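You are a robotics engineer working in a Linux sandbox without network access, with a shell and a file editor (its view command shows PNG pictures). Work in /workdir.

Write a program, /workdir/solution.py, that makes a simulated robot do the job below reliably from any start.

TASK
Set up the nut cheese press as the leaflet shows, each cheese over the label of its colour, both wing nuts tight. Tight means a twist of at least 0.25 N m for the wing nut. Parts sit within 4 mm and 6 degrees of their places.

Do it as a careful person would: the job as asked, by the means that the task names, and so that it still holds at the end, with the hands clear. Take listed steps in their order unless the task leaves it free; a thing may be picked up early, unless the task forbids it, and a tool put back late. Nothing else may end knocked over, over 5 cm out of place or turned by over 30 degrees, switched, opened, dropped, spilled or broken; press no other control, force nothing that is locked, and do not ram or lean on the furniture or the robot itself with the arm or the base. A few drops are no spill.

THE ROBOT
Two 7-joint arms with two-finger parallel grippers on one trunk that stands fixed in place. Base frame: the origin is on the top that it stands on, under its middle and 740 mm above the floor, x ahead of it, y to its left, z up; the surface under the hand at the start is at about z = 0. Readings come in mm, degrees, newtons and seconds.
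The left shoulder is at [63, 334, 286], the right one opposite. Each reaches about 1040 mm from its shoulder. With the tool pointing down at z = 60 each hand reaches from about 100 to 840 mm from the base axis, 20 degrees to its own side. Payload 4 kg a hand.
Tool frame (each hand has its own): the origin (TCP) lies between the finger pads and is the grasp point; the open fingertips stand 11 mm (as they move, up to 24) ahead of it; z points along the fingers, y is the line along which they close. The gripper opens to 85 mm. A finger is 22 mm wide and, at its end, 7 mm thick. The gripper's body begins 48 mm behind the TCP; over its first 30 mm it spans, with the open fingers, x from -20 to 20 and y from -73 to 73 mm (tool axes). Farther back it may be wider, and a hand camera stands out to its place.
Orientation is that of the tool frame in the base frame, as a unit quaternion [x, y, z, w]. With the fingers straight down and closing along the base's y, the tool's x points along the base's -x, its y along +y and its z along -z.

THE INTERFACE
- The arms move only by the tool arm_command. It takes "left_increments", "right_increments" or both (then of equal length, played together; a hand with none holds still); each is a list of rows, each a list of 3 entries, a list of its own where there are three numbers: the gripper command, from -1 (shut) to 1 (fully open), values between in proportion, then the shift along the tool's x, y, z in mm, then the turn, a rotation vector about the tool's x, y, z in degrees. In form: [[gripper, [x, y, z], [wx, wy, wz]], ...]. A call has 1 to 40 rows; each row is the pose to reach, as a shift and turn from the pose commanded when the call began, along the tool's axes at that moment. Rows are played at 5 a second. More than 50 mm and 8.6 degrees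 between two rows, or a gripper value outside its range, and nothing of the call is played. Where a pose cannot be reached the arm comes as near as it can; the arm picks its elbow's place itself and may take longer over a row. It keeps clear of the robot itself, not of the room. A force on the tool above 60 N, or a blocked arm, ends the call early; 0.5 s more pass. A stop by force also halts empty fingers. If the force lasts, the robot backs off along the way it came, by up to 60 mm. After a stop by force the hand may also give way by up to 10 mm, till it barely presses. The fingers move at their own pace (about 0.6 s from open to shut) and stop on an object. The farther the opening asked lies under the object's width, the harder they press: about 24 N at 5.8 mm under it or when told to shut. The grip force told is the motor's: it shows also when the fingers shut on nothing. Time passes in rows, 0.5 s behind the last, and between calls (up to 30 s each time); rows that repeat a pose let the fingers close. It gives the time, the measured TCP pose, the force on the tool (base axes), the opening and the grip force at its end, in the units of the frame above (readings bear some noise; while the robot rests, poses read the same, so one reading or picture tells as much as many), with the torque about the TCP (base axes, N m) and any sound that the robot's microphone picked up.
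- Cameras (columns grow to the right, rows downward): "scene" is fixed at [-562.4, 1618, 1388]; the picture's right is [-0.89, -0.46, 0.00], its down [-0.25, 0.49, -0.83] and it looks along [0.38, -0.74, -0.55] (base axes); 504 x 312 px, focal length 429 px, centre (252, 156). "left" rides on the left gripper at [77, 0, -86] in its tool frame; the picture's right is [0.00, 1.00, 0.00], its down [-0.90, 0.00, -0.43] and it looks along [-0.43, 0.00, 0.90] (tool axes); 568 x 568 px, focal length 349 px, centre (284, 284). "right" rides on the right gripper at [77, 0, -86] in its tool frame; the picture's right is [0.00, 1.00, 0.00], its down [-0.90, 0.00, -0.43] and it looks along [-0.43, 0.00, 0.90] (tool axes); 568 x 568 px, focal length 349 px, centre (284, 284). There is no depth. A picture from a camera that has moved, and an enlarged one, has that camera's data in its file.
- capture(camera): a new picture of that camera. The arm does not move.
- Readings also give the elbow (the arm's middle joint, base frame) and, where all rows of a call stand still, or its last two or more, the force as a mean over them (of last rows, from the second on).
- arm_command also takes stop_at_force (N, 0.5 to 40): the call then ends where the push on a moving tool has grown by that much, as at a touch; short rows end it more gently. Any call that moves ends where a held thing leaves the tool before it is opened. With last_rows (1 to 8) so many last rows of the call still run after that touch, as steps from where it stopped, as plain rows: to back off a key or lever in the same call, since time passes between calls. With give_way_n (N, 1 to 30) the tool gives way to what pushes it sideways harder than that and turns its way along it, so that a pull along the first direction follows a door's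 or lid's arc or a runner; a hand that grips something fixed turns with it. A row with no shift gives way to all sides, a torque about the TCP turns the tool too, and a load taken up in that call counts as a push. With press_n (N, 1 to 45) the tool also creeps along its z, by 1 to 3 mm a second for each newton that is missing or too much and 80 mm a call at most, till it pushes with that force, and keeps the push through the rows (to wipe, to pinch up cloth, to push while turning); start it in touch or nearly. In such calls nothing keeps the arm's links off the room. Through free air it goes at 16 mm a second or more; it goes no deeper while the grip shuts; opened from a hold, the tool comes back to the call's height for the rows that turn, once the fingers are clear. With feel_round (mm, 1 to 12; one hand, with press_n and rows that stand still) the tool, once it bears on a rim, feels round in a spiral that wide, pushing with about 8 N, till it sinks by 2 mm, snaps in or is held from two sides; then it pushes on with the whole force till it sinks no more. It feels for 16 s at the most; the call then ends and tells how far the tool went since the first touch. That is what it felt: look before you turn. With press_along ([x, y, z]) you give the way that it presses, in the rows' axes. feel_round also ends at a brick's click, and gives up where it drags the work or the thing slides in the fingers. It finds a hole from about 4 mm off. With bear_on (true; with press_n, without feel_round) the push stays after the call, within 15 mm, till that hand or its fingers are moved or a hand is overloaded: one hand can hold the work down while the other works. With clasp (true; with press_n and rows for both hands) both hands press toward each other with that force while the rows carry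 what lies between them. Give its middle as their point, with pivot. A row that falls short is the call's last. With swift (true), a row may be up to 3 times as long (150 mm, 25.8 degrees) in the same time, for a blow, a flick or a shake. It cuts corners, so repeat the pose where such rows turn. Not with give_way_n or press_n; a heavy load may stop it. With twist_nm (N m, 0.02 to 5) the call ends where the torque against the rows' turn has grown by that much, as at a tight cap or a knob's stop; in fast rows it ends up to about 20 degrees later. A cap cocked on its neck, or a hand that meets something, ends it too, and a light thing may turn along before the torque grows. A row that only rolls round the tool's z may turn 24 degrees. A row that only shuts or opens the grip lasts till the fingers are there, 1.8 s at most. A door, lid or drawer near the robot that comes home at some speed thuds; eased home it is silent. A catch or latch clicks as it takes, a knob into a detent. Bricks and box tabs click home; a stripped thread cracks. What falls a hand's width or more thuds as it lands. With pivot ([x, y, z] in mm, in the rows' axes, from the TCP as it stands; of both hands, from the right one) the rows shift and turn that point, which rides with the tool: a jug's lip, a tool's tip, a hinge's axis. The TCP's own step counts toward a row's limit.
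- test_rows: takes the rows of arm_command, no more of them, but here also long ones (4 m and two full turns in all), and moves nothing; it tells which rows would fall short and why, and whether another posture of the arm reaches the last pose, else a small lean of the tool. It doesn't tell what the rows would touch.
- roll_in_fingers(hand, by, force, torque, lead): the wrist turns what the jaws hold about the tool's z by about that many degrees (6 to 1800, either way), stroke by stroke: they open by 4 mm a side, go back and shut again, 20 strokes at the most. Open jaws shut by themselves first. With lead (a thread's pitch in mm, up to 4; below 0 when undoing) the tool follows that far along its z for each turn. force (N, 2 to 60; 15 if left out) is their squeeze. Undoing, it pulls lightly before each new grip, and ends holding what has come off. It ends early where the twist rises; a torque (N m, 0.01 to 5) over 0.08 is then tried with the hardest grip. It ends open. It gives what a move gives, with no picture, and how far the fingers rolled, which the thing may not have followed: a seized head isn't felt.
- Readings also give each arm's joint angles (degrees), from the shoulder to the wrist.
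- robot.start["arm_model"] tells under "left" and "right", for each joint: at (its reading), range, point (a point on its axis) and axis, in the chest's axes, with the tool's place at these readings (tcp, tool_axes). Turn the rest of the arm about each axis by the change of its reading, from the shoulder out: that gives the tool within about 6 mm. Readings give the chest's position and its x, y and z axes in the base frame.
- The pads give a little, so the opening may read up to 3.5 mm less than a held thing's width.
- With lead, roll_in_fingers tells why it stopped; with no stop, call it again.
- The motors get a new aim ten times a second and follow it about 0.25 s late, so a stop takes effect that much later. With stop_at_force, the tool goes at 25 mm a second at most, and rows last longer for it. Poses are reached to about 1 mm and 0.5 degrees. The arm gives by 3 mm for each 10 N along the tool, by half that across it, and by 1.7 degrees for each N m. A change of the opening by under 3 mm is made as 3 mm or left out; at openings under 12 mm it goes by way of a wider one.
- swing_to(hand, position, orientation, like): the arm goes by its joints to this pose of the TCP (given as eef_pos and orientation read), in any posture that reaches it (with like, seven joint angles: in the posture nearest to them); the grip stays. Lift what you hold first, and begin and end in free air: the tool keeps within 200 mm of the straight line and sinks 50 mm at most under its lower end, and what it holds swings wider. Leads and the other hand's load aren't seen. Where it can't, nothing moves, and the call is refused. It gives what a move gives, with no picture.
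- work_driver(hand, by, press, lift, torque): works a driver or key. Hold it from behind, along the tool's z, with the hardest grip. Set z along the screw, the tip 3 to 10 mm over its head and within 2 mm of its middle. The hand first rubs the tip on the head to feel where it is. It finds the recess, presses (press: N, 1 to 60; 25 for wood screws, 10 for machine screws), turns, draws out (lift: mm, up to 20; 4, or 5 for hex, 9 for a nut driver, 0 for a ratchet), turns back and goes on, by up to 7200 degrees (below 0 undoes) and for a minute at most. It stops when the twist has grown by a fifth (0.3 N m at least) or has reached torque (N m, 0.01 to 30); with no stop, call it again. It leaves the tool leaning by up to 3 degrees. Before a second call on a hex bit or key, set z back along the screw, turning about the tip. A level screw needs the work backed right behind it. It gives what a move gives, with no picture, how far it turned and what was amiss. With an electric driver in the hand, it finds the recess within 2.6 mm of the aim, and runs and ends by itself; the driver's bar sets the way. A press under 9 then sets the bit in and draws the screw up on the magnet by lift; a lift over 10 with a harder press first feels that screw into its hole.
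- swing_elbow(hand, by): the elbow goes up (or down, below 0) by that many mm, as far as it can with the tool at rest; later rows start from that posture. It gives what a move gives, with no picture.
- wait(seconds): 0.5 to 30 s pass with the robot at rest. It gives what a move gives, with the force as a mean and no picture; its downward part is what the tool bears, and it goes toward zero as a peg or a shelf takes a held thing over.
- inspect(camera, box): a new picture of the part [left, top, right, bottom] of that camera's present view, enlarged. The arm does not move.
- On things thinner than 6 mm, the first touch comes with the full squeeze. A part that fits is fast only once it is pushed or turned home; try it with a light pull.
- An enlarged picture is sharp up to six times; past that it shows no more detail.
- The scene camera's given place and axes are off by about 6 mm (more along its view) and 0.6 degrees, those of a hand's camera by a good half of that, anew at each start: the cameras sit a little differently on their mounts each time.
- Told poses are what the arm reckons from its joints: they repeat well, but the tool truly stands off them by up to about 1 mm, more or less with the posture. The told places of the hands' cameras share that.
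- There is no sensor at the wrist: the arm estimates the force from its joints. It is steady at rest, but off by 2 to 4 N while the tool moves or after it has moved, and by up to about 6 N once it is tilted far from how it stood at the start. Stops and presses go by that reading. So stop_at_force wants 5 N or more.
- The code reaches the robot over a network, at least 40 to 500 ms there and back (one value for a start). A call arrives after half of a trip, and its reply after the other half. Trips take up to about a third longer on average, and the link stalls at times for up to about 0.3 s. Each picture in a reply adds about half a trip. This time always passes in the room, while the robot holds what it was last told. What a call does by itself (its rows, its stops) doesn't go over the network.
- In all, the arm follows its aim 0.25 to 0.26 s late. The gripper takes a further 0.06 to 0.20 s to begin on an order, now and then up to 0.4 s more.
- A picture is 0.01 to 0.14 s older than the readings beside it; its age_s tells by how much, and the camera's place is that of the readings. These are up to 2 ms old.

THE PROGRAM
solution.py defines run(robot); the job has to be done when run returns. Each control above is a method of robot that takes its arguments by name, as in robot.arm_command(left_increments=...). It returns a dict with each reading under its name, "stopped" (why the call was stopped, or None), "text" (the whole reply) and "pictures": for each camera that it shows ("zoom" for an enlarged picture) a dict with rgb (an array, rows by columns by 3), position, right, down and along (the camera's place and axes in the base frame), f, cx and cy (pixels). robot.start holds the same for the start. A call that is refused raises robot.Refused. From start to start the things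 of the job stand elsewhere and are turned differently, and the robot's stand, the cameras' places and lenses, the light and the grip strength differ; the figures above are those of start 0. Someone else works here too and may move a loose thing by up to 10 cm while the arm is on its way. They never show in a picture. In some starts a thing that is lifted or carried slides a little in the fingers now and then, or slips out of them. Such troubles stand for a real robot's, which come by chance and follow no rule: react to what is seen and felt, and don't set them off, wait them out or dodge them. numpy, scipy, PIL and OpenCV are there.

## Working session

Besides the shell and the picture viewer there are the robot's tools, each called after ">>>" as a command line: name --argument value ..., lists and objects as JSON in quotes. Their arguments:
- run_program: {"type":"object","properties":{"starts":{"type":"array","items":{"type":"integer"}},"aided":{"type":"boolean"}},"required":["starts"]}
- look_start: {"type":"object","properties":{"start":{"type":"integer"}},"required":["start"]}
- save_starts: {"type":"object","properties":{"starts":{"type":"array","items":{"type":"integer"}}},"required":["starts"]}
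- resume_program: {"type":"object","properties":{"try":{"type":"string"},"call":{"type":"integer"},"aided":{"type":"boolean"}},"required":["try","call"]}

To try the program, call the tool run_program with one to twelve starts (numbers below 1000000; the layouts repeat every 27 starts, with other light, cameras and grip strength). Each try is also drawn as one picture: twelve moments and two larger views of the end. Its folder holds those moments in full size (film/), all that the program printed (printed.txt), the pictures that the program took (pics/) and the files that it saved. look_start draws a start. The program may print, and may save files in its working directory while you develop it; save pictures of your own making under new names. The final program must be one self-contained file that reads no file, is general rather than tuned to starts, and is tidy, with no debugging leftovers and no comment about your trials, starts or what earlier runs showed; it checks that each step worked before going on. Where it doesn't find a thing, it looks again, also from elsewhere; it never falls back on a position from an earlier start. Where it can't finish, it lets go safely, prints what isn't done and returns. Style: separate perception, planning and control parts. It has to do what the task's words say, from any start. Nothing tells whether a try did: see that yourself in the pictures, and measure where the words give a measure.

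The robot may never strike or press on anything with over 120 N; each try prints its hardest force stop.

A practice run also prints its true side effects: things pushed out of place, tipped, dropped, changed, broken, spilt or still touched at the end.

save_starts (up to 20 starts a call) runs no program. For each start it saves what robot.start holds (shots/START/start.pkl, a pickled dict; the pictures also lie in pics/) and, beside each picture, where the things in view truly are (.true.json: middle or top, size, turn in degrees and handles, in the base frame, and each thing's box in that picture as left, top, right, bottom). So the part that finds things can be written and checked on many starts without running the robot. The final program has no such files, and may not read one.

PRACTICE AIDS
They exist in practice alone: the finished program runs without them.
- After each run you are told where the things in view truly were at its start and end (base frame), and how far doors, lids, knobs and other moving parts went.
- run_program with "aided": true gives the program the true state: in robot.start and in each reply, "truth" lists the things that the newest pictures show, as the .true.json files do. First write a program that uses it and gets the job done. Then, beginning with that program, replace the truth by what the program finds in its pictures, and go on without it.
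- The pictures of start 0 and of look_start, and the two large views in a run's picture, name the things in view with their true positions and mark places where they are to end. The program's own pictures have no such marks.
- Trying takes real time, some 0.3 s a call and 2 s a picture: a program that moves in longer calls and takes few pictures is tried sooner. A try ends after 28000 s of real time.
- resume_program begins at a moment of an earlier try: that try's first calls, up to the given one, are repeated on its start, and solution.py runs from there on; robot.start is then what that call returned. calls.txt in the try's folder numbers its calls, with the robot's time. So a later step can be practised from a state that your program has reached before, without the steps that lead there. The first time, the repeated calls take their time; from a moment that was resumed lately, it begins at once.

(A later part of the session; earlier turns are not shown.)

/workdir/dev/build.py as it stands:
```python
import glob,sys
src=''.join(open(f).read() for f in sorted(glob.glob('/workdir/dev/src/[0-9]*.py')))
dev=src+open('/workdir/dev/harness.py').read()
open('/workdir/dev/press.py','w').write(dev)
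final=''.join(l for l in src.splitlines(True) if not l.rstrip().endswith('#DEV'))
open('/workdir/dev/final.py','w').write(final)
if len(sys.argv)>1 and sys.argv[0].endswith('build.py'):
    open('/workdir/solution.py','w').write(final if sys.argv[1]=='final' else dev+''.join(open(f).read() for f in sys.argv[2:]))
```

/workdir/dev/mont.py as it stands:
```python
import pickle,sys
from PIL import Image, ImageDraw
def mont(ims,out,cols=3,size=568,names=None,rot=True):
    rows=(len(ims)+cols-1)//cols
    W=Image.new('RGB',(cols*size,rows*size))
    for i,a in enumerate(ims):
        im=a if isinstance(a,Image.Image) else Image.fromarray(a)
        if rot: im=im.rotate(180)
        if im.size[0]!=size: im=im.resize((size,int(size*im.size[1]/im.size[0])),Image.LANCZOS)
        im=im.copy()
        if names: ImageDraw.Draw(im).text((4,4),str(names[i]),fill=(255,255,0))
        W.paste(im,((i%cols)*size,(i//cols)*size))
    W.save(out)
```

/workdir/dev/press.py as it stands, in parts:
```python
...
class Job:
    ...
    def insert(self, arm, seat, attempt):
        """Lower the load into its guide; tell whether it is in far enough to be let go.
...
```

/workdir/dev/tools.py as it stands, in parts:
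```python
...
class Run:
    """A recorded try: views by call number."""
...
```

```bash
cd /workdir; for s in 118 119 123; do echo "=== $s"; grep -v "peak\| find \|fallen " runs/039_start$s/log.txt | grep -B9 -A9 MISHAP | cut -c1-200; done
```

```text
=== 118
#33    l t=90.4 n=1 [374.3 -64.9  48.6 269.6   5.2   1.1] e [ 0.22  1.11 -0.76] [ 0.3 -0.1  0.2] w 76.00 33.30 F [-0.8  0.3 -2.6] Tz 0.09 sw -10 q7 -133 
#33 entry [-0.41 -0.91 -8.71] 0.14
#34    l t=91.9 n=4 [373.8 -66.5  45.6 269.7   5.4   0.9] e [0.12 0.43 6.96] [ 0.5 -0.3  0.3] w 76.00 33.70 F [ 0.  -1.4 -1. ] Tz 0.16 sw -10 q7 -134 stop_at_force stopped in row 4 (left hand): the fo
#34 seat drip pan [ 0.04  0.6  -7.85] [ 0.  -1.4 -1. ]
#35 held drip pan 0.65 [-0.01  0.16 -0.36] [-0.    0.08  0.  ] 
#36    l t=112.4 n=2 [373.4 -61.4  44.2 269.4   5.    0.6] e [-0.28  5.53 -1.4 ] [ 0.1 -0.6  0. ] w 76.00 32.90 F [-2.7  0.3  4.6] Tz 0.06 sw -10 q7 -132 press_n press_along feel_round the left tool w
#37    l t=113.5 n=2 [373.  -64.4  56.5 270.4   5.3   1.9] e [-0.84  1.32 -4.29] [0.2 0.6 0.7] w 76.00 33.20 F [-2.4  1.  -4.6] Tz 0.10 sw -10 q7 -133 
#38 held drip pan 0.63 [-0.13  0.02 -0.11] [-0.    0.18  0.  ] 
#38 follow slab 0.34 [374.25 -30.2    0.  ] [0.44 2.7  0.  ]  89.91
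#38 MISHAP the press is not where it was
#39    l t=129.2 n=32 [258.1  -0.7  41.6  90.2  -5.6  -2.5] e [ 0.43 -1.41  4.21] [-0.3 -1.3 -0.1] w 76.00 33.40 F [-2.5  0.   7.3] Tz 0.21 sw 14 q7 -3 
#40    l t=130.4 n=5 [257.6  -0.6  39.8  90.3  -5.6  -1.9] e [-0.07 -1.31 22.41] [-0.3 -0.6  0. ] w 76.00 33.50 F [-1.6  1.6 -1. ] Tz 0.12 sw 14 q7 -3 stop_at_force stopped in row 3 (left hand): the f
#41    l t=132.0 n=4 [257.6   1.2  94.   90.2  -5.3  -1.7] e [-0.07  0.49 -0.8 ] [-0.  -0.5 -0. ] w 85.20 0.00 F [-1.2  0.7 -0.3] Tz 0.20 sw 17 q7 4 
#42    l t=134.2 n=7 [374.3 -57.9 175.9  89.8  -0.1  -0.1] e [ 0.49  0.   -0.02] [-0.1 -0.1 -0.2] w 85.20 0.10 F [-1.4  2.4 -0.9] Tz 0.05 sw 23 q7 20 
#43 elbow 10.15
#45    l t=139.9 n=16 [395.5 -21.6 176.  210.   -0.3  -0.2] e [ 0.04 -1.2   0.08] [-0.3 -0.2  0. ] w 85.20 0.10 F [-0.7  0.3 -0.1] Tz 0.11 sw -7 q7 -68 
#46 sought slab 0.74 [355.18 -30.42  77.75] 0.00 
#47    l t=142.5 n=5 [279.2 -20.8 159.1 209.8  -0.2  -0.1] e [-0.53  0.08 -0.28] [-0.2 -0.1 -0.2] w 85.20 0.10 F [-1.4 -0.4  0.4] Tz 0.14 sw -5 q7 -81 
#49    l t=146.8 n=16 [258.2 -58.3 159.2  89.8  -0.1  -0.1] e [ 0.12  0.08 -0.18] [-0.1 -0.1 -0.2] w 85.20 0.00 F [ 0.1 -0.8 -0.1] Tz 0.08 sw 9 q7 18 
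=== 119
#43 check drain plate 0.77 [0.42 0.26 0.67] 0.60 
#43 ===== drain plate
#43 grasp drain plate 1.38 [346.35 294.4   34.97 210.    -0.     0.  ]
#44    l t=120.4 n=12 [346.3 294.9  94.8 210.4  -0.1   0.1] e [-0.05  0.5  -0.17] [-0.1  0.1  0.4] w 56.40 0.00 F [ 0.4 -0.7  0.8] Tz 0.25 sw 1 q7 -36  head pan, tilt: [2.9, 59.3]
#45 follow drain plate 0.73 [346.55 294.5    4.  ] [0.2  0.11 0.  ]  0.00
#46    l t=122.6 n=1 [346.3 294.1  60.7 209.8  -0.2   0.2] e [-0.3   0.1  -0.44] [-0.2  0.2  0.2] w 56.40 0.10 F [-1.1 -0.4  0.6] Tz 0.20 sw 1 q7 -35  head pan, tilt: [2.9, 59.3]
#47    l t=124.8 n=6 [347.4 294.2  35.5 209.8  -0.1   0.1] e [ 0.55 -0.2   0.09] [-0.1  0.1  0.2] w 56.80 0.10 F [-1.1 -0.4  0.7] Tz 0.20 sw 1 q7 -35 stop_at_force head pan, tilt: [2.9, 59.3]
#48    l t=126.2 n=1 [347.4 294.2  35.8 209.8  -0.    0.1] e [ 0.55 -0.2   0.39] [-0.   0.1  0.2] w 44.00 12.20 F [-1.  -0.7  0.3] Tz 0.15 sw 1 q7 -35  head pan, tilt: [2.9, 59.3]
#49    l t=130.5 n=17 [435.7 138.9  69.4 209.    0.2   0.2] e [ 88.   160.04  -6.  ] [0.2 0.1 0.8] w 40.40 0.00 F [-0.5  1.2  0.2] Tz -0.03 sw -0 q7 -54  head pan, tilt: [2.9, 59.3] stopped in row 8 (
#49 MISHAP stopped in row 8 (left hand): the held thing left the tool; the commanded pose is now the measured one
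#50    l t=132.5 n=3 [436.3 138.5 100.  209.    0.2   0.1] e [ 0.6 -0.4  0.6] [ 0.  -0.1 -0. ] w 50.40 0.00 F [ 0.2 -0.8 -0.8] Tz -0.12 sw -0 q7 -54  head pan, tilt: [2.9, 59.3]
#51    l t=134.4 n=4 [457.  150.7 165.3 209.9   0.1  -0.2] e [ 0.19 -0.52  0.43] [ 0.1 -0.2 -0.1] w 85.20 0.00 F [-1.2 -0.3  0.5] Tz 0.03 sw -0 q7 -52  head pan, tilt: [2.9, 59.3]
#53    l t=139.5 n=16 [435.2 113.5 164.9  89.7   0.1  -0.2] e [ 0.05 -0.22  0.03] [ 0.1 -0.2 -0.3] w 85.20 0.00 F [0.5 0.2 0.9] Tz 0.12 sw 15 q7 45  head pan, tilt: [2.9, 59.3]
#54 check drain plate 0.13 [-0.28  1.32 -2.47] 2.27 
#54 sought drain plate 0.77 [411.59 184.92  11.63] 0.14 
#54 grasp drain plate 2.25 [411.54 184.93  35.6   90.    -0.    -0.14]
#55    l t=154.8 n=5 [411.7 184.8  94.9  89.8   0.3  -0. ] e [ 0.16 -0.13 -0.7 ] [ 0.3  0.1 -0.2] w 56.40 0.10 F [0.4 0.  1.1] Tz 0.21 sw 14 q7 48  head pan, tilt: [2.9, 59.3]
#56 follow drain plate 0.72 [411.33 184.85   4.63] [-0.28 -0.08  0.  ]  0.00
#57    l t=157.1 n=1 [411.2 184.7  62.2  89.8   0.2  -0.1] e [ 0.11 -0.27 -0.1 ] [ 0.2  0.1 -0.3] w 56.40 0.10 F [-1.1  0.2 -0.3] Tz 0.06 sw 13 q7 46  head pan, tilt: [2.9, 59.3]
--
#197    r t=479.9 n=4 [346.3 -54.6 180.3  88.7  -1.   -0.3] e [0.44 0.04 0.5 ] [ 0.1 -0.2 -0.1] w 44.00 0.00 F [-0.2  0.2  1.1] Tz -0.06 sw -3 q7 -138  head pan, tilt: [2.9, 59.3]
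#198 check bar 0.85 [ 0.26  0.34 -1.18] 0.21 
#198 ===== spring
#198 grasp spring 58.66 [ 417.19 -272.6    43.97   90.      6.     -0.  ]
#199    r t=485.8 n=10 [ 416.8 -273.   103.8   89.8    6.2    0.2] e [-0.39 -0.4  -0.17] [ 0.2  0.3 -0.1] w 30.00 0.00 F [-1.   2.4  0.7] Tz 0.04 sw -1 q7 -85  head pan, tilt: [2.9, 59.3]
#200 follow spring 0.70 [ 417.34 -269.78    4.  ] [0.15 0.21 0.  ]  0.00
#201    r t=488.1 n=1 [ 417.  -272.7   70.7   89.8    6.2    0.2] e [-0.73 -0.7   0.55] [ 0.2  0.3 -0.3] w 30.00 0.00 F [-3.2  1.4  1.6] Tz -0.05 sw -2 q7 -85  head pan, tilt: [2.9, 59.3]
#202    r t=490.3 n=6 [ 417.7 -271.5   43.7   89.9    6.1    0.2] e [-0.38  0.19  0.28] [ 0.1  0.2 -0.2] w 30.00 0.10 F [-2.  -0.2  0.7] Tz -0.07 sw -3 q7 -84 stop_at_force head pan, tilt: [2.9, 59.3]
#203    r t=491.9 n=1 [ 417.8 -271.5   43.9   89.9    6.1    0.2] e [-0.28  0.19  0.48] [ 0.1  0.2 -0.2] w 12.00 0.10 F [-1.9 -0.3  0.6] Tz -0.08 sw -3 q7 -84  head pan, tilt: [2.9, 59.3]
#203 MISHAP the fingers missed the spring
#204    r t=493.7 n=3 [ 417.7 -271.8   74.2   89.9    6.1    0.1] e [-0.38 -0.11  0.78] [ 0.1  0.1 -0.2] w 26.00 0.00 F [-1.6 -0.5  0.4] Tz -0.13 sw -2 q7 -84  head pan, tilt: [2.9, 59.3]
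#205    r t=495.9 n=5 [ 417.8 -294.4  157.1   89.8    0.4   -0.1] e [0.46 0.38 1.03] [ 0.4 -0.1 -0.2] w 84.80 0.20 F [-1.7  0.8  0.5] Tz 0.06 sw 0 q7 -93  head pan, tilt: [2.9, 59.3]
#207    r t=500.9 n=16 [ 439.1 -256.9  156.7  210.1   -0.2   -0.1] e [0.11 0.38 0.63] [-0.2 -0.1  0.1] w 84.80 0.10 F [-1.7 -0.7  2.2] Tz 0.09 sw -12 q7 6  head pan, tilt: [2.9, 59.3]
#208 sought spring 0.79 [ 362.18 -231.33   18.5 ] 1.11 
#208 grasp spring 57.94 [ 361.91 -231.14   35.26  209.84   -0.64   -0.91]
#209    r t=505.0 n=5 [ 361.5 -231.2   96.   209.8   -0.6   -0.8] e [-0.41 -0.06  0.74] [ 0.   0.1 -0. ] w 30.00 0.10 F [-0.8  0.4  2.3] Tz 0.12 sw -11 q7 -9  head pan, tilt: [2.9, 59.3]
#210 follow spring 0.71 [ 362.56 -231.88    4.31] [ 0.15 -0.39  0.  ]  -0.16
#211    r t=507.1 n=1 [ 361.6 -231.8   60.5  209.7   -0.5   -0.8] e [-0.88 -0.33 -0.02] [ 0.2  0.1 -0.2] w 30.00 0.10 F [-2.9  0.5  1.2] Tz -0.02 sw -10 q7 -13  head pan, tilt: [2.9, 59.3]
#212    r t=509.4 n=6 [ 362.9 -231.2   35.7  209.7   -0.6   -1. ] e [-0.04  0.    0.42] [ 0.1 -0.1 -0.2] w 30.00 0.10 F [0.2 1.5 0.5] Tz -0.06 sw -9 q7 -15 stop_at_force head pan, tilt: [2.9, 59.3]
=== 123
#44 check drain plate 0.73 [-0.03  0.    0.22] 0.98 
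#44 ===== drain plate
#44 grasp drain plate 1.37 [365.05 279.67  34.97 210.    -0.     0.  ]
#45    l t=104.0 n=12 [364.4 280.1  95.  210.   -0.1   0.2] e [-0.65  0.43  0.03] [-0.1  0.2  0. ] w 56.30 0.10 F [0.1 1.2 2.5] Tz 0.01 sw 1 q7 -38 
#46 follow drain plate 0.75 [364.96 279.7    4.  ] [-0.08  0.03  0.  ]  0.00
#47    l t=105.5 n=1 [365.3 279.4  61.1 209.9  -0.1   0.3] e [-0.31  0.13  0.16] [-0.1  0.3 -0.1] w 56.30 0.00 F [0.8 1.8 0.3] Tz 0.13 sw 1 q7 -37 
#48    l t=107.3 n=6 [365.4 279.7  35.7 209.9  -0.1   0.2] e [0.13 0.13 0.89] [-0.1  0.2 -0.1] w 56.30 0.10 F [-1.1  0.1  0.6] Tz 0.04 sw 1 q7 -37 stop_at_force
#49    l t=108.5 n=1 [365.  279.8  35.5 209.9  -0.1   0.2] e [-0.27  0.23  0.69] [-0.1  0.2 -0.1] w 44.40 19.40 F [-1.2  0.2  0.6] Tz 0.04 sw 1 q7 -37 
#50    l t=113.7 n=16 [349.8 -17.5  90.7 210.   -0.   -0. ] e [ 4.57  3.09 15.6 ] [ 0.1 -0.2  0.3] w 40.20 0.00 F [ 0.1  0.3 -0.5] Tz -0.13 sw -1 q7 -77  stopped in row 15 (left hand): the held thing 
#50 MISHAP stopped in row 15 (left hand): the held thing left the tool; the commanded pose is now the measured one
#51    l t=114.9 n=3 [349.6 -17.9 120.9 209.9  -0.1  -0. ] e [-0.2 -0.4  0.2] [-0.1 -0.  -0.1] w 50.40 0.10 F [-0.4 -0.1 -2. ] Tz -0.13 sw -1 q7 -77 
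#52    l t=116.5 n=4 [371.6  -4.1 171.9 210.   -0.2   0.2] e [ 0.14  0.89 -0.17] [-0.2  0.2  0. ] w 85.00 0.00 F [-3.6 -0.1 -1.5] Tz -0.09 sw -1 q7 -74 
#54    l t=120.6 n=16 [349.8 -42.4 171.9  90.1  -0.1  -0.2] e [-0.01  0.09 -0.17] [-0.1 -0.2  0.1] w 85.00 0.10 F [ 0.3  0.4 -0.7] Tz -0.03 sw 16 q7 24 
#55 check drain plate 0.16 [-0.23 -0.65 -1.54] 0.63 
#55 sought drain plate 0.75 [419.06   5.94  18.36] 30.23 
#55 grasp drain plate 5.31 [431.13   5.87  39.07  33.25   0.16  30.23]
#56    l t=135.1 n=13 [431.    5.7  98.7  33.2   0.3  30.2] e [-0.13 -0.17 -0.37] [ 0.1 -0.  -0.1] w 56.30 0.10 F [-1.1  1.5  2.1] Tz 0.10 sw 39 q7 98 
#57 elbow 14.13
#58 follow drain plate 0.75 [416.47   5.89  12.46] [ 0.93 -0.07  0.14]  3.73
--
#143 entry [  0.08   0.24 -47.29] 30.03
#144    r t=300.3 n=3 [345.4  50.7 105.1 269.9 -11.9   0.1] e [-0.58  0.22  0.07] [ 0.  -0.1  0.1] w 43.00 11.90 F [0.6 1.3 0.8] Tz -0.23 sw -3 q7 27 stop_at_force
#144 seat cheese [-0.22  0.14  0.12] [0.6 1.3 0.8]
#145    r t=302.1 n=4 [344.9  51.2 160.4 269.9 -11.9   0.1] e [-1.08  0.72  0.37] [ 0.  -0.1  0.1] w 50.40 0.00 F [ 0.5  0.3 -0.6] Tz -0.25 sw -4 q7 28 
#146 check cheese 0.70 [ 0.74  0.82 -1.01] 1.09 
#146 ===== plunger
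#146 grasp plunger 0.60 [ 348.47 -235.09   44.23  240.     -0.      0.  ]
#147    r t=306.7 n=12 [ 347.7 -235.2  103.8  240.2   -0.    -0. ] e [-0.77 -0.11 -0.43] [-0.  -0.   0.2] w 36.40 0.10 F [ 0.9 -0.1 -1.4] Tz -0.04 sw 3 q7 49 
#148 follow plunger 0.01 [ 349.56 -233.03    4.  ] [1.08 2.06 0.  ]  0.00
#148 MISHAP the plunger is not where it was
#149    r t=308.5 n=2 [ 348.  -234.5  134.8  240.2    0.1   -0.1] e [-0.47  0.59  0.57] [ 0.1 -0.1  0.2] w 36.40 0.00 F [-1.1  0.9  0.9] Tz -0.14 sw 2 q7 47 
#150    r t=310.4 n=3 [ 360.3 -213.1  157.8  240.     0.1   -0.2] e [-0.67  0.34 -0.13] [ 0.1 -0.2  0. ] w 85.00 0.00 F [ 0.7  0.9 -0.8] Tz -0.19 sw 2 q7 43 
#152    r t=314.6 n=16 [ 359.9 -255.9  158.2  120.     0.1    0.1] e [-1.07  0.84  0.27] [ 0.1  0.1 -0. ] w 85.00 0.10 F [1.  0.2 0.1] Tz -0.11 sw 9 q7 -60 
#153 check plunger 0.18 [-1.04  1.1   0.26] 2.37 
#153 sought plunger 0.73 [ 256.15 -253.28   23.8 ] 0.00 
#153 grasp plunger 6.00 [ 260.81 -251.1    45.98  205.09   -5.09   10.87]
#154    r t=325.4 n=15 [ 259.8 -250.9  105.5  205.2   -5.1   10.7] e [-1.01  0.2  -0.48] [ 0.  -0.1  0.1] w 35.70 0.10 F [-0.6 -0.5 -2.1] Tz -0.09 sw 5 q7 12 
#155 follow plunger 0.76 [ 255.87 -253.69    4.  ] [-0.28 -0.42  0.  ]  -4.91
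#156    r t=326.8 n=1 [ 261.3 -251.6   72.2  205.2   -5.1   10.7] e [-0.24  0.11 -0.26] [ 0.  -0.1  0.2] w 35.70 0.00 F [-0.8  1.1 -0.4] Tz 0.02 sw 6 q7 16 
```

```bash
cd /workdir; grep -v "peak\| find " runs/039_start115/log.txt | grep -B6 -A5 "fallen short" | cut -c1-220; echo; grep -v "peak\| find " runs/039_start118/log.txt | sed -n '/===== drip/,/#75 /p' | cut -c1-200; ls runs/039_start118
```

```text
#127 elbow -8.21
#128 follow cheese 0.89 [ 270.2  -404.88    4.  ] [ 0.41 -0.54  0.  ]  0.00
#129    r t=254.4 n=1 [ 273.9 -402.3   61.6  209.9   -5.8   10.6] e [ 0.09  0.62 -0.27] [ 0.2  0.2 -0. ] w 58.40 0.00 F [-1.7 -0.3  0.6] Tz 0.04 sw -10 q7 7 
#130    r t=256.3 n=6 [ 273.9 -402.4   35.4  210.1   -5.8   10.4] e [-0.27  0.76 -0.7 ] [0.2 0.1 0.1] w 58.40 0.10 F [-0.5  0.1  0.5] Tz -0.06 sw -15 q7 -8 stop_at_force
#131    r t=257.4 n=1 [ 273.9 -402.4   35.7  210.1   -5.8   10.4] e [-0.27  0.76 -0.4 ] [0.2 0.1 0.1] w 43.20 9.70 F [-0.6 -0.3  0.7] Tz -0.07 sw -15 q7 -8 
#132    r t=263.8 n=20 [299.3 -74.1 140.9 209.6  -5.4  10.7] e [-49.04 -56.76  12.9 ] [ 0.3  0.2 -0.2] w 43.20 10.10 F [-1.4 -0.7  1.3] Tz -0.12 sw -71 q7 -72 
#132 MISHAP the arm has fallen short
#133    r t=265.5 n=7 [289.6 -74.7 141.6 209.2  -4.7  10.3] e [75.72  3.15 92.9 ] [ 0.9 -0.2 -0.9] w 43.20 9.70 F [-0.2 -0.9  0.1] Tz -0.04 sw -70 q7 -74 
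#134    r t=267.4 n=28 [290.2 -75.9 121.9 209.3  -4.6   9.9] e [ 0.6  -1.2  90.15] [ 0.1 -0.3  0.1] w 43.20 9.90 F [-0.8 -0.6  1.4] Tz 0.11 sw -70 q7 -75 stop_at_force
#135    r t=268.8 n=3 [291.1 -76.6 151.7 209.3  -4.8  10.2] e [ 0.9 -0.7 -0.2] [-0.2  0.3  0. ] w 50.50 0.10 F [-1.5  0.  -0.8] Tz -0.08 sw -70 q7 -73 
#136 elbow -50.67
#137 elbow -50.75
--
#151 fallen cheese [ 332.74 -101.4    14.  ] 0.24 [ 329.8  -100.94   13.49] 24.94 False flat 0.33 [336.13 -98.03  90.8 ] False
#151 fallen cheese [ 376.49 -135.15   14.  ] 0.29 [ 378.23 -132.3     6.1 ] 7.76 False flat 0.15 [ 373.57 -134.1    48.1 ] True
#151 fallen cheese [181.49 -91.4   14.  ] 0.70 [172.39 -80.97  12.75] 0.47 True flat 0.69 [171.96 -80.81  12.  ] True
#151 sought cheese 0.69 [171.95 -80.82  12.  ] 0.00 
#151 grasp cheese 0.31 [171.95 -80.82  30.04 105.     0.     0.  ]
#152    r t=303.2 n=7 [172.4 -82.8 177.1 105.    0.    0.4] e [ 0.45 -1.98 87.06] [ 0.   0.4 -0. ] w 58.40 0.00 F [ 0.  -0.2  0. ] Tz -0.03 sw -29 q7 -175 
#152 MISHAP the arm has fallen short
#153    r t=304.4 n=2 [172.4 -81.8 207.2 105.   -0.    0.3] e [0.  1.  0.1] [-0.1 -0.1  0. ] w 58.40 0.20 F [-1.1 -1.1 -0.4] Tz -0.14 sw -22 q7 -165 
#154 elbow -6.47
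#155    r t=308.1 n=5 [ 172.2 -104.9  153.8   90.2    0.2   -0.2] e [ 0.25  0.92 -0.2 ] [ 0.2 -0.2  0.2] w 85.10 0.00 F [-1.6  0.4 -0.1] Tz -0.04 sw 18 q7 -126 
#157    r t=312.3 n=16 [194.1 -67.1 154.1 210.1  -0.   -0. ] e [0.49 1.22 0.1 ] [-0.  -0.   0.1] w 85.10 0.00 F [ 0.  -0.2 -0.4] Tz 0.02 sw 9 q7 -18 
#158 fallen cheese [171.95 -80.82  14.  ] 0.68 [171.62 -80.96  11.46] 0.71 True flat 0.67 [171.73 -81.05  12.  ] True

#18 ===== drip pan
#18 grasp drip pan 3.22 [452.83 304.12  25.13 270.98   6.     0.1 ]
#19    l t=52.0 n=5 [453.4 303.5 131.6 270.8   6.1   0.4] e [ 0.57 -0.62 -0.81] [ 0.1  0.4 -0.2] w 85.20 0.20 F [-2.2  0.8 -1.9] Tz 0.02 sw -17 q7 -82 
#20 follow drip pan 0.81 [452.91 305.63   4.  ] [ 0.11 -0.    0.  ]  90.96
#21    l t=53.7 n=2 [452.1 304.7  51.2 271.2   6.    0.4] e [-0.26 -0.03 -0.74] [-0.   0.3  0.1] w 85.20 0.00 F [-2.8 -0.6  0.3] Tz 0.18 sw -17 q7 -76 
#22    l t=55.5 n=6 [453.3 303.8  25.  271.2   5.8   0.2] e [ 0.1  -0.34 -0.87] [-0.2  0.1  0.1] w 85.20 0.10 F [-0.5 -0.1 -0.1] Tz -0.13 sw -17 q7 -75 stop_at_force
#23    l t=57.1 n=1 [453.  303.9  25.1 271.2   5.8   0.2] e [-0.2  -0.24 -0.77] [-0.2  0.1  0.1] w 76.00 33.20 F [-1.8  1.2  0.9] Tz 0.02 sw -17 q7 -75 
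#24    l t=65.1 n=24 [376.5 -36.7  63.5 269.3   6.2  -0.4] e [ 3.91 -1.02  2.2 ] [ 0.4 -0.5 -1.6] w 76.40 33.40 F [ 4.4 -1.  -0.1] Tz -0.78 sw -22 q7 -120 
#25 elbow -9.65
#26 held drip pan 0.57 [30.74 -0.02  2.91] [-1.12 -1.31 -0.12] 
#26 follow slab 0.47 [377.12 -33.24   0.  ] [4.58 0.71 0.  ]  89.39
#27    l t=77.5 n=2 [373.6 -65.9  47.6 271.2   5.6   0.3] e [-3.09  0.22 -1.82] [-0.7  0.5  1.5] w 76.40 33.90 F [-0.2  1.5 -0.7] Tz -0.10 sw -10 q7 -136 
#27 entry [ 4.12 -0.05 -7.6 ] -1.46
#28    l t=79.0 n=4 [378.1 -66.3  45.1 271.2   5.7   0.3] e [ 0.38 -0.35  7.1 ] [ 0.2  0.  -0. ] w 76.00 33.20 F [-0.6  1.8 -1.9] Tz 0.04 sw -10 q7 -135 stop_at_force stopped in row 4 (left hand): the
#28 seat drip pan [-0.38  0.29 -7.19] [-0.6  1.8 -1.9]
#29 held drip pan 0.63 [ 0.34  0.08 -0.14] [-0.    0.39  0.01] 
#30    r t=84.3 n=7 [ 419.9 -379.7  230.5  199.9   -0.1    0.3] e [-0.1  0.3  0.5] [-0.1  0.3 -0.1] w 85.20 0.00 F [-0.4  1.  -0.2] Tz -0.20 sw 0 q7 29 
#31    l t=85.4 n=2 [377.3 -65.8  61.1 270.1   5.3   1.2] e [ 0.11  0.17 -0.32] [ 0.3 -0.   0.4] w 76.00 33.30 F [-1.2 -1.  -2.6] Tz 0.20 sw -9 q7 -134 
#32 held drip pan 0.64 [ 0.11 -0.11 -0.17] [-0.    0.08  0.  ] 
#32 follow slab 0.45 [373.81 -32.9    0.  ] [-3.31  0.34  0.  ]  89.42
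#33    l t=90.4 n=1 [374.3 -64.9  48.6 269.6   5.2   1.1] e [ 0.22  1.11 -0.76] [ 0.3 -0.1  0.2] w 76.00 33.30 F [-0.8  0.3 -2.6] Tz 0.09 sw -10 q7 -133 
#33 entry [-0.41 -0.91 -8.71] 0.14
#34    l t=91.9 n=4 [373.8 -66.5  45.6 269.7   5.4   0.9] e [0.12 0.43 6.96] [ 0.5 -0.3  0.3] w 76.00 33.70 F [ 0.  -1.4 -1. ] Tz 0.16 sw -10 q7 -134 stop_at_force stopped in row 4 (left hand): the fo
#34 seat drip pan [ 0.04  0.6  -7.85] [ 0.  -1.4 -1. ]
#35 held drip pan 0.65 [-0.01  0.16 -0.36] [-0.    0.08  0.  ] 
#36    l t=112.4 n=2 [373.4 -61.4  44.2 269.4   5.    0.6] e [-0.28  5.53 -1.4 ] [ 0.1 -0.6  0. ] w 76.00 32.90 F [-2.7  0.3  4.6] Tz 0.06 sw -10 q7 -132 press_n press_along feel_round the left tool w
#37    l t=113.5 n=2 [373.  -64.4  56.5 270.4   5.3   1.9] e [-0.84  1.32 -4.29] [0.2 0.6 0.7] w 76.00 33.20 F [-2.4  1.  -4.6] Tz 0.10 sw -10 q7 -133 
#38 held drip pan 0.63 [-0.13  0.02 -0.11] [-0.    0.18  0.  ] 
#38 follow slab 0.34 [374.25 -30.2    0.  ] [0.44 2.7  0.  ]  89.91
#38 MISHAP the press is not where it was
#39    l t=129.2 n=32 [258.1  -0.7  41.6  90.2  -5.6  -2.5] e [ 0.43 -1.41  4.21] [-0.3 -1.3 -0.1] w 76.00 33.40 F [-2.5  0.   7.3] Tz 0.21 sw 14 q7 -3 
#40    l t=130.4 n=5 [257.6  -0.6  39.8  90.3  -5.6  -1.9] e [-0.07 -1.31 22.41] [-0.3 -0.6  0. ] w 76.00 33.50 F [-1.6  1.6 -1. ] Tz 0.12 sw 14 q7 -3 stop_at_force stopped in row 3 (left hand): the f
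#41    l t=132.0 n=4 [257.6   1.2  94.   90.2  -5.3  -1.7] e [-0.07  0.49 -0.8 ] [-0.  -0.5 -0. ] w 85.20 0.00 F [-1.2  0.7 -0.3] Tz 0.20 sw 17 q7 4 
#42    l t=134.2 n=7 [374.3 -57.9 175.9  89.8  -0.1  -0.1] e [ 0.49  0.   -0.02] [-0.1 -0.1 -0.2] w 85.20 0.10 F [-1.4  2.4 -0.9] Tz 0.05 sw 23 q7 20 
#43 elbow 10.15
#45    l t=139.9 n=16 [395.5 -21.6 176.  210.   -0.3  -0.2] e [ 0.04 -1.2   0.08] [-0.3 -0.2  0. ] w 85.20 0.10 F [-0.7  0.3 -0.1] Tz 0.11 sw -7 q7 -68 
#46 sought slab 0.74 [355.18 -30.42  77.75] 0.00 
#47    l t=142.5 n=5 [279.2 -20.8 159.1 209.8  -0.2  -0.1] e [-0.53  0.08 -0.28] [-0.2 -0.1 -0.2] w 85.20 0.10 F [-1.4 -0.4  0.4] Tz 0.14 sw -5 q7 -81 
#49    l t=146.8 n=16 [258.2 -58.3 159.2  89.8  -0.1  -0.1] e [ 0.12  0.08 -0.18] [-0.1 -0.1 -0.2] w 85.20 0.00 F [ 0.1 -0.8 -0.1] Tz 0.08 sw 9 q7 18 
#50 check drip pan 0.24 [ 1.57 -1.48  3.7 ] 1.67 
#50 fallen drip pan [258.08 -29.38  10.55] 0.66 [258.07 -32.28  17.12] 10.20 True flat 0.35 [257.47 -33.23  31.75] True
#50 fallen drip pan [254.08 -41.38  10.55] 0.66 [258.17 -34.27  17.88] 16.04 True flat 0.35 [258.05 -34.63  31.75] True
#50 fallen drip pan [354.08 -33.38  10.55] 0.42 [352.98 -34.25   8.41] 3.71 False flat 0.19 [356.83 -34.34  30.55] True
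#50 fallen drip pan [258.08 -97.38  10.55] 0.47 [258.14 -98.98  14.08] 16.25 False flat 0.36 [259.1  -98.25  21.55] False
#50 sought drip pan 0.66 [258.17 -34.27  17.88] 16.04 
#51    l t=179.0 n=7 [337.2  83.8 195.1  90.   -0.3   0. ] e [ 0.07 -0.36 -0.4 ] [-0.3  0.   0. ] w 85.20 0.00 F [-2.8 -1.2 -1.1] Tz -0.03 sw 6 q7 43 
#52 rod 0.57 [ 0.23 -0.41  0.  ] [337.36  83.76   0.  ]
#53    l t=181.5 n=6 [ 372.5 -146.4  195.1   90.     0.    -0.2] e [-0.8  -0.96 -0.4 ] [-0.  -0.2  0. ] w 85.20 0.00 F [-2.3  0.5 -1.3] Tz -0.04 sw 11 q7 27 
#54 rod 0.54 [-0.22 -0.13  0.  ] [ 373.08 -145.57    0.  ]
#54 grasp drip pan 3.30 [254.8  -33.56  30.07  88.45  -2.31 -15.47]
#55    l t=184.2 n=7 [254.2 -33.3 136.3  88.4  -2.2 -15.4] e [-0.6   0.26 -1.05] [0.1 0.1 0. ] w 85.20 0.00 F [-1.2  0.6 -1.5] Tz 0.21 sw 4 q7 -4 
#56 follow drip pan 0.75 [260.52 -32.85  10.18] [0.06 0.86 0.52]  -89.50
#56 stray mould 0.22 
#57    l t=187.9 n=10 [277.8 192.3 158.5  89.9  -0.1  -0.1] e [ 0.07 -0.32 -0.75] [-0.1 -0.1 -0.1] w 85.20 0.00 F [-4.1 -1.4  0.3] Tz 0.10 sw 2 q7 56 
#59    l t=192.1 n=16 [299.5 230.3 158.6 209.8  -0.1  -0.3] e [ 0.12  0.18 -0.65] [-0.1 -0.3 -0.2] w 85.20 0.10 F [-0.9 -0.4  0.2] Tz -0.08 sw 0 q7 -51 
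#60 fallen mould [276.53 217.77  25.75] 0.92 [277.48 217.58  27.81] 0.33 True flat 0.92 [277.46 217.65  27.75] True
#60 fallen mould [277.88 204.27  25.75] 0.49 [277.94 214.16  28.97] 11.06 True flat 0.92 [277.46 217.65  27.75] False
#60 fallen mould [364.28 297.42  25.75] 0.39 [365.88 300.78  23.96] 8.78 False flat 0.22 [363.25 303.61  41.75] False
#60 fallen mould [364.28 227.22  25.75] 0.31 [365.68 224.66  23.21] 5.44 False flat 0.22 [367.27 223.    41.75] True
#60 sought mould 0.92 [277.46 217.65  27.75] 0.00 
#60 grasp drip pan 5.46 [255.68 -32.35  30.79  89.48  -3.25 -13.21]
#61    l t=207.3 n=19 [255.8 -32.8 137.2  89.6  -3.3 -13.3] e [ 0.12 -0.45 -0.88] [-0.1 -0.1  0.1] w 85.20 0.00 F [-2.9  0.4 -1. ] Tz 0.07 sw 8 q7 -5 
#62 follow drip pan 0.74 [260.32 -32.82  10.39] [-0.2   0.03  0.22]  -89.45
#62 stray mould 0.22 
#63    l t=209.1 n=2 [255.9 -32.8  57.8  89.3  -3.4 -13.4] e [ 0.2  -0.96 -0.16] [-0.1 -0.2 -0.1] w 85.20 0.00 F [-0.8 -1.5  0.5] Tz 0.19 sw 5 q7 -16 
#64    l t=210.9 n=6 [255.7 -31.6  30.5  89.2  -3.4 -13.4] e [ 0.07 -0.27 -0.75] [-0.1 -0.2 -0.3] w 85.20 0.00 F [-2.6 -0.7 -1.3] Tz 0.14 sw 2 q7 -20 stop_at_force
#65    l t=212.2 n=1 [255.7 -31.6  30.4  89.3  -3.5 -13.5] e [ 0.07 -0.27 -0.85] [-0.2 -0.3 -0.2] w 76.00 30.50 F [-2.2 -0.4  0. ] Tz 0.08 sw 2 q7 -20 
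#66    l t=215.1 n=11 [355.4 -28.9  60.1  98.3  -6.1  -2.3] e [ 0.76 -0.06 -0.55] [-0.2 -0.2 -0.2] w 76.00 30.30 F [ 0.6 -0.6 -0.9] Tz 0.14 sw 12 q7 18 
#67 held drip pan 0.58 [-0.34  0.1  -0.69] [-0.01 -1.47 -0.03] 
#67 follow slab 0.92 [355.18 -30.96   0.  ] [-0.04 -0.01  0.  ]  98.92
#68    l t=219.9 n=1 [354.3 -29.2  48.4  98.6  -6.1  -2.3] e [ 0.33 -0.33 -0.14] [-0.2 -0.2 -0.2] w 76.00 29.80 F [-1.3 -1.4 -1.4] Tz 0.22 sw 11 q7 17 
#68 entry [ 0.42  0.26 -9.61] -0.04
#69    l t=221.6 n=4 [354.5 -29.3  40.4  98.6  -6.1  -2.3] e [ 0.11 -0.69  3.47] [-0.2 -0.2 -0.2] w 76.00 30.90 F [-2.4  0.  -1.6] Tz -0.08 sw 11 q7 17 stop_at_force stopped in row 4 (left hand): the 
#69 seat drip pan [ 0.22  0.36 -3.61] [-2.4  0.  -1.6]
#70    l t=223.4 n=4 [354.5 -28.9  95.5  98.6  -6.2  -2.4] e [ 0.11 -0.29  0.1 ] [-0.3 -0.2 -0.2] w 85.20 0.00 F [-1.8 -0.3  0.9] Tz 0.04 sw 12 q7 19 
#71 check drip pan 0.72 [ 0.06 -0.01 -0.87] 0.28 
#71 ===== drain plate
#71 grasp drain plate 24.02 [364.78 219.1   34.97  60.     0.    -0.  ]
#72    l t=228.0 n=11 [365.3 219.   94.7  60.   -0.1  -0.2] e [ 0.52 -0.1  -0.27] [-0.1 -0.2  0. ] w 56.40 0.10 F [-0.8  0.7  0.3] Tz 0.10 sw 16 q7 74 
#73 follow drain plate 0.71 [364.31 218.41   4.  ] [-0.47 -0.69  0.  ]  0.00
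#74    l t=229.4 n=1 [364.3 218.   60.6  60.   -0.1   0.1] e [ 0.52 -0.51 -0.64] [-0.1  0.1  0. ] w 56.40 0.10 F [-1.2  0.8 -1.5] Tz 0.27 sw 15 q7 69 
#75    l t=231.2 n=6 [364.7 218.2  34.6  60.    0.   -0. ] e [ 0.91 -0.72 -1.01] [ 0. -0.  0.] w 56.40 0.00 F [-1.1  0.4 -0.9] Tz 0.20 sw 14 q7 66 stop_at_force
calls.pkl
calls.txt
film
film.png
log.txt
pics
printed.txt
solution.py
states.pkl
```

```bash
cd /workdir; for d in runs/037_start* runs/039_start*; do echo -n "$d: "; awk '/===== cheese/{f=1} /===== plunger/{f=0} f' $d/log.txt | grep -o "w 4[0-4]\.[0-9]* [0-9.]* F" | awk '$3>1{print $2"/"$3}' | uniq | tr '\n' ' ' | cut -c1-220; echo; done
```

```text
runs/037_start100: 41.50/4.70 41.50/4.40 41.50/4.70 41.50/4.50 43.60/11.10 43.60/10.20 43.60/9.90 43.60/10.60 43.60/10.80 43.60/11.10 43.60/11.40 43.60/11.60 

runs/037_start101: 41.60/4.20 41.60/4.50 41.60/5.00 41.60/4.30 43.20/9.80 43.20/10.00 43.20/10.60 43.50/10.40 43.50/10.10 43.50/9.50 43.50/10.00 

runs/037_start102: 42.00/4.70 42.00/4.60 42.00/4.50 42.00/3.70 43.10/12.60 43.10/12.10 43.10/12.70 43.10/12.10 43.10/11.90 43.10/11.60 43.10/12.00 

runs/037_start103: 41.90/3.80 41.90/3.30 41.90/3.00 41.90/3.70 43.20/6.70 43.20/7.10 43.20/6.10 43.20/6.90 43.20/6.70 43.20/6.30 

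runs/037_start104: 41.60/4.20 42.00/4.40 42.00/4.00 42.00/3.50 43.20/7.40 43.20/7.20 43.20/7.40 43.20/6.80 42.80/5.60 42.80/6.10 42.80/6.60 

runs/037_start105: 41.60/4.30 41.60/4.20 41.60/4.40 41.60/4.70 43.20/8.60 43.20/8.70 43.20/8.10 43.20/8.80 43.20/10.10 43.20/10.20 43.20/9.80 43.20/10.10 

runs/037_start106: 41.60/4.50 41.60/5.10 41.60/5.60 41.60/4.50 43.10/12.30 43.10/11.70 43.10/11.80 43.10/11.60 43.60/11.80 43.60/10.70 43.60/10.60 43.60/11.00 

runs/037_start107: 41.60/4.60 41.60/4.40 41.60/4.50 41.60/4.40 41.60/3.60 42.00/6.10 42.00/5.20 42.00/5.60 42.40/5.40 40.80/1.20 41.20/3.50 41.20/2.60 41.20/2.90 41.20/2.60 41.60/4.10 41.60/4.30 41.60/4.00 41.60/4.40 41.60/4.20 41.60/4.30 

runs/037_start108: 42.00/4.30 42.00/3.60 42.00/3.80 42.00/3.40 43.10/7.20 43.10/6.90 43.10/7.50 43.10/6.80 43.10/6.50 43.10/6.60 43.10/6.90 

runs/037_start109: 42.00/4.30 42.00/3.70 42.00/3.80 42.00/3.40 43.20/8.60 43.20/9.40 43.20/9.30 43.20/8.70 43.70/11.70 43.70/11.40 43.70/11.50 

runs/037_start110: 41.50/3.90 41.20/5.30 41.20/5.70 41.20/5.00 43.50/10.30 43.50/11.00 43.50/10.00 43.50/11.00 43.50/12.50 43.50/12.30 43.50/12.50 43.50/12.80 

runs/037_start111: 41.90/3.40 41.90/3.60 41.90/3.20 43.10/5.90 43.10/5.80 43.10/5.90 43.10/5.70 43.10/5.60 43.70/8.30 43.70/7.80 43.70/7.60 

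runs/039_start112: 41.60/4.50 41.60/4.40 41.60/3.80 41.60/4.30 43.30/8.30 43.30/8.50 43.30/8.20 43.30/7.00 43.30/7.70 43.30/6.90 43.30/7.30 

runs/039_start113: 41.80/3.40 41.80/3.50 41.80/3.10 41.80/3.40 42.80/6.60 42.80/6.80 42.80/5.90 42.80/6.80 42.80/6.70 42.80/6.40 42.80/6.20 42.80/6.40 

runs/039_start114: 42.20/5.20 42.20/4.70 42.20/4.80 42.20/5.40 43.20/9.60 43.20/9.20 43.20/9.10 43.20/10.30 43.20/8.60 43.20/8.20 43.20/8.50 43.20/8.60 

runs/039_start115: 41.60/4.20 41.60/4.00 41.60/4.40 43.20/9.70 43.20/10.10 43.20/9.70 43.20/9.90 43.20/7.60 43.20/7.20 43.20/7.60 43.20/8.00 43.20/8.10 42.90/9.30 42.90/9.20 42.90/10.10 42.90/9.90 

runs/039_start116: 42.00/3.20 42.00/2.80 42.00/3.50 42.00/3.40 43.20/7.70 43.20/7.40 43.20/7.20 43.20/7.30 43.20/7.00 43.20/7.60 43.20/6.90 

runs/039_start117: 42.00/4.70 42.00/4.10 42.00/3.80 42.00/4.60 43.30/13.00 43.30/12.90 43.30/13.30 43.30/12.80 43.30/13.10 43.30/13.00 43.30/12.70 

runs/039_start118: 41.60/4.20 42.00/3.90 42.00/4.00 42.00/4.30 43.20/9.30 43.20/9.70 43.20/8.90 43.20/9.50 43.20/9.30 43.20/9.10 43.20/9.20 

runs/039_start119: 41.60/4.30 41.60/4.60 41.60/4.80 41.60/4.30 43.20/10.10 43.20/10.30 43.20/10.20 43.20/9.60 43.20/9.30 43.20/9.20 43.20/8.80 43.20/9.10 

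runs/039_start120: 41.60/4.10 41.60/3.90 41.60/4.20 43.20/11.90 43.20/11.40 43.20/11.80 43.70/11.80 43.70/12.40 43.70/12.10 43.70/11.70 

runs/039_start121: 42.00/4.00 42.00/3.30 42.00/3.50 43.50/6.00 43.50/6.40 43.50/6.30 43.50/5.80 43.50/7.10 43.50/7.40 43.50/7.20 43.50/7.10 

runs/039_start122: 41.90/3.90 41.90/3.60 41.90/3.30 41.90/3.40 43.20/8.50 43.20/8.80 43.20/8.20 43.20/8.30 43.60/10.90 43.60/11.10 43.60/11.60 

runs/039_start123: 41.60/3.80 42.00/4.20 42.00/4.40 42.00/3.90 43.00/12.20 43.00/12.70 43.00/12.90 43.00/11.50 43.00/12.00 43.00/11.90 
```

```bash
cd /workdir; grep -v "peak\| find \|[0-9] fallen " runs/039_start115/log.txt | sed -n '/^#115 /,/^#153 /p' | cut -c1-200; python - <<'EOF'
import sys; sys.path.insert(0,'/workdir/dev')
from tools import *
r=Run('039_start115')
print(type(r.calls), len(r.calls))
for n in range(124,142):
    c=r.calls[n]
    print(n, str(c)[:100] if not isinstance(c,(tuple,list)) else [type(x) for x in c])
    break
EOF
cat dev/harness.py | head -70
```

```text
#115 elbow -45.52
#116 elbow -45.52
#117 held cheese 0.54 [-0.31 -0.13  1.4 ] [ 0.09 -0.15 -0.  ] 
#117 follow slab 0.81 [344.24 -19.47   0.  ] [-0.88  0.67  0.  ]  89.73
#117 follow mould 0.73 [344.62 -84.98  31.3 ] [ 0.68 -0.01  0.  ]  89.73
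#118    r t=238.7 n=1 [346.6 -82.6 117.2 225.1  -3.9   4.5] e [-0.81  0.35  0.83] [0.2 0.2 0.1] w 41.60 4.00 F [-1.8 -0.3  2.1] Tz 0.00 sw -47 q7 -42 
#118 entry [  0.26  -0.16 -46.84] 74.57
#119    r t=240.0 n=3 [346.9 -82.4 104.8 225.1  -3.7   4.4] e [-0.77  0.71  1.26] [0.4 0.2 0.1] w 41.60 4.40 F [-1.5 -0.5  1.9] Tz -0.05 sw -50 q7 -45 stop_at_force
#119 seat cheese [-0.07 -0.45 -0.42] [-1.5 -0.5  1.9]
#120    r t=241.7 n=4 [347.  -83.2 159.7 225.1  -3.7   4.4] e [-0.67 -0.09  1.16] [0.4 0.2 0.1] w 50.50 0.10 F [-2.3  0.2  0.9] Tz -0.02 sw -50 q7 -41 
#121 check cheese 0.74 [ 0.66 -1.34 -1.01] 0.84 
#121 ===== cheese
#121 grasp cheese 4.50 [ 273.85 -401.99   35.83  210.     -6.     10.39]
#122 elbow -41.04
#123 elbow -41.02
#124 elbow -41.02
#125 elbow -41.02
#126    r t=250.6 n=14 [ 273.2 -401.8   95.7  210.1   -5.8   10.7] e [-0.65  0.19 -0.13] [0.2 0.3 0.1] w 58.40 0.00 F [-2.7 -0.3  1.6] Tz -0.09 sw -41 q7 -20 
#127 elbow -8.21
#128 follow cheese 0.89 [ 270.2  -404.88    4.  ] [ 0.41 -0.54  0.  ]  0.00
#129    r t=254.4 n=1 [ 273.9 -402.3   61.6  209.9   -5.8   10.6] e [ 0.09  0.62 -0.27] [ 0.2  0.2 -0. ] w 58.40 0.00 F [-1.7 -0.3  0.6] Tz 0.04 sw -10 q7 7 
#130    r t=256.3 n=6 [ 273.9 -402.4   35.4  210.1   -5.8   10.4] e [-0.27  0.76 -0.7 ] [0.2 0.1 0.1] w 58.40 0.10 F [-0.5  0.1  0.5] Tz -0.06 sw -15 q7 -8 stop_at_force
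#131    r t=257.4 n=1 [ 273.9 -402.4   35.7  210.1   -5.8   10.4] e [-0.27  0.76 -0.4 ] [0.2 0.1 0.1] w 43.20 9.70 F [-0.6 -0.3  0.7] Tz -0.07 sw -15 q7 -8 
#132    r t=263.8 n=20 [299.3 -74.1 140.9 209.6  -5.4  10.7] e [-49.04 -56.76  12.9 ] [ 0.3  0.2 -0.2] w 43.20 10.10 F [-1.4 -0.7  1.3] Tz -0.12 sw -71 q7 -72 
#132 MISHAP the arm has fallen short
#133    r t=265.5 n=7 [289.6 -74.7 141.6 209.2  -4.7  10.3] e [75.72  3.15 92.9 ] [ 0.9 -0.2 -0.9] w 43.20 9.70 F [-0.2 -0.9  0.1] Tz -0.04 sw -70 q7 -74 
#134    r t=267.4 n=28 [290.2 -75.9 121.9 209.3  -4.6   9.9] e [ 0.6  -1.2  90.15] [ 0.1 -0.3  0.1] w 43.20 9.90 F [-0.8 -0.6  1.4] Tz 0.11 sw -70 q7 -75 stop_at_force
#135    r t=268.8 n=3 [291.1 -76.6 151.7 209.3  -4.8  10.2] e [ 0.9 -0.7 -0.2] [-0.2  0.3  0. ] w 50.50 0.10 F [-1.5  0.  -0.8] Tz -0.08 sw -70 q7 -73 
#136 elbow -50.67
#137 elbow -50.75
#138 elbow -50.76
#139 elbow -50.76
#140    r t=274.9 n=4 [308.9 -65.7 183.9 209.9  -0.2   0.3] e [ 0.76 -0.55 -0.14] [-0.2  0.3 -0.1] w 85.10 0.10 F [-1.4 -0.9 -0.2] Tz -0.03 sw -46 q7 -62 
#141 elbow -31.39
#142 elbow -31.48
#143 elbow -31.48
#144 elbow -31.48
#146 elbow -31.48
#147 elbow -31.48
#148 elbow -31.48
#149 elbow -31.48
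#150    r t=287.3 n=16 [ 287.1 -102.9  184.1   89.9   -0.1    0.2] e [ 0.61 -0.25  0.06] [-0.1  0.2 -0.1] w 85.10 0.10 F [-0.6 -0.5  0. ] Tz -0.09 sw -15 q7 -152 
#151 check cheese 0.26 [ 3.09  0.16 -3.32] 1.46 
#151 sought cheese 0.69 [171.95 -80.82  12.  ] 0.00 
#151 grasp cheese 0.31 [171.95 -80.82  30.04 105.     0.     0.  ]
#152    r t=303.2 n=7 [172.4 -82.8 177.1 105.    0.    0.4] e [ 0.45 -1.98 87.06] [ 0.   0.4 -0. ] w 58.40 0.00 F [ 0.  -0.2  0. ] Tz -0.03 sw -29 q7 -175 
#152 MISHAP the arm has fallen short
#153    r t=304.4 n=2 [172.4 -81.8 207.2 105.   -0.    0.3] e [0.  1.  0.1] [-0.1 -0.1  0. ] w 58.40 0.20 F [-1.1 -1.1 -0.4] Tz -0.14 sw -22 q7 -165 
<class 'list'> 427
124 [<class 'str'>, <class 'dict'>, <class 'dict'>]


# ---------------------------------------------------------------- development harness
import pickle, time, traceback
np.set_printoptions(precision=2, suppress=True, linewidth=250)
_LOG = []; _CALLS = []; _T0 = time.time()
def _fmt(a):
    if isinstance(a, float): return '%.2f' % a
    if isinstance(a, (tuple, list)): return '(' + ' '.join(map(_fmt, a)) + ')'
    return str(a).replace('\n', '')
def log(*a):
    _LOG.append('#%d ' % len(_CALLS) + ' '.join(map(_fmt, a)))
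    if ECHO: print(_LOG[-1])
ECHO = False
def log_move(arm, reply, n, guards):
    s = arm.side; p = np.array(reply[s + '_eef_pos'])
    pose = rigid(p, Rotation.from_quat(reply[s + '_orientation']).as_rotvec(degrees=True))
    log('   %s t=%.1f n=%d' % (s[0], reply['time_s'], n), stance_of(pose, s).round(1), 'e', p - arm.aim[:3, 3], turn_of(pose @ inverse(arm.aim)).round(1),
        'w', reply[s + '_grip_width'], reply[s + '_gripper_force'], 'F', np.array(reply[s + '_force']), 'Tz', reply[s + '_ft_torque'][2],
        'sw %.0f q7 %.0f' % (swivel_of(np.array(reply[s + '_elbow']), pose, s), reply[s + '_joint angles'][6]), ' '.join(guards),
        *[l for l in reply['text'].split('\n') if l and not l.startswith(('time', 'left', 'right', 'chest', 'truth'))])
_TRUTH = []; _CAP = 1800
def truth_gap(thing):
    key = {'cheese': 'nut cheese', 'drip pan': 'pan'}.get(thing.name, thing.name)
    items = [t for t in _TRUTH if key in t['name']]
    if not items: return ''
    t = min(items, key=lambda t: np.linalg.norm(thing.middle - t['centre']))
    return '| err %s tilt %s' % ((thing.middle - t['centre']).round(1), t['tilt'])
_STATES = {}; _JOB = []
_job_init = Job.__init__
def _init(self, robot):
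    _job_init(self, robot); _JOB[:] = [self]
Job.__init__ = _init
def _snapshot():
    job = _JOB[0]; sc = job.scene; names = {id(v): k for k, v in globals().items() if isinstance(v, Shape)}
    pack = lambda t: (t.name, names[id(t.shape)], t.pose.copy(), t.fit, t.tint)
    return dict(things=[pack(t) for t in sc.things], fixtures=[pack(t) for t in sc.fixtures], press=[sc.things.index(t) for t in sc.press], labels=job.labels,
                arms={a.side: dict(mount=a.mount, aim=a.aim, pose=a.pose, opening=a.opening, width=a.width, hold=a.hold, grip=a.grip and tuple(a.grip), load=sc.things.index(a.load) if a.load else None) for a in (job.left, job.right)})
class _Recorder:
    def __init__(self, robot): self.robot, self.start, self.Refused = robot, robot.start, robot.Refused
    def __getattr__(self, name):
        def call(**kw):
            try: r = getattr(self.robot, name)(**kw)
            except self.Refused as e:
                _CALLS.append((name, kw, {'refused': str(e)})); raise
            if name == 'capture': _TRUTH[:] = r.get('truth') or []; _STATES[len(_CALLS) + 1] = _snapshot()
            keep = dict(r); keep['pictures'] = {k: {**v, 'rgb': cv2.imencode('.png', np.ascontiguousarray(v['rgb']))[1]} for k, v in (r.get('pictures') or {}).items()}
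            _CALLS.append((name, kw, keep))
            if (r.get('time_s') or 0) > _CAP: raise RuntimeError('time cap')
            return r
        return call
_run = run
def run(robot):
    try: _run(_Recorder(robot))
    except Exception:
        log(traceback.format_exc()); print(traceback.format_exc()[-600:])
    log('real %.0f s' % (time.time() - _T0))
    open('log.txt', 'w').write('\n'.join(_LOG) + '\n')
    pickle.dump(({k: v for k, v in robot.start.items() if k != 'pictures'}, _CALLS), open('calls.pkl', 'wb'))
    pickle.dump(_STATES, open('states.pkl', 'wb'))
```

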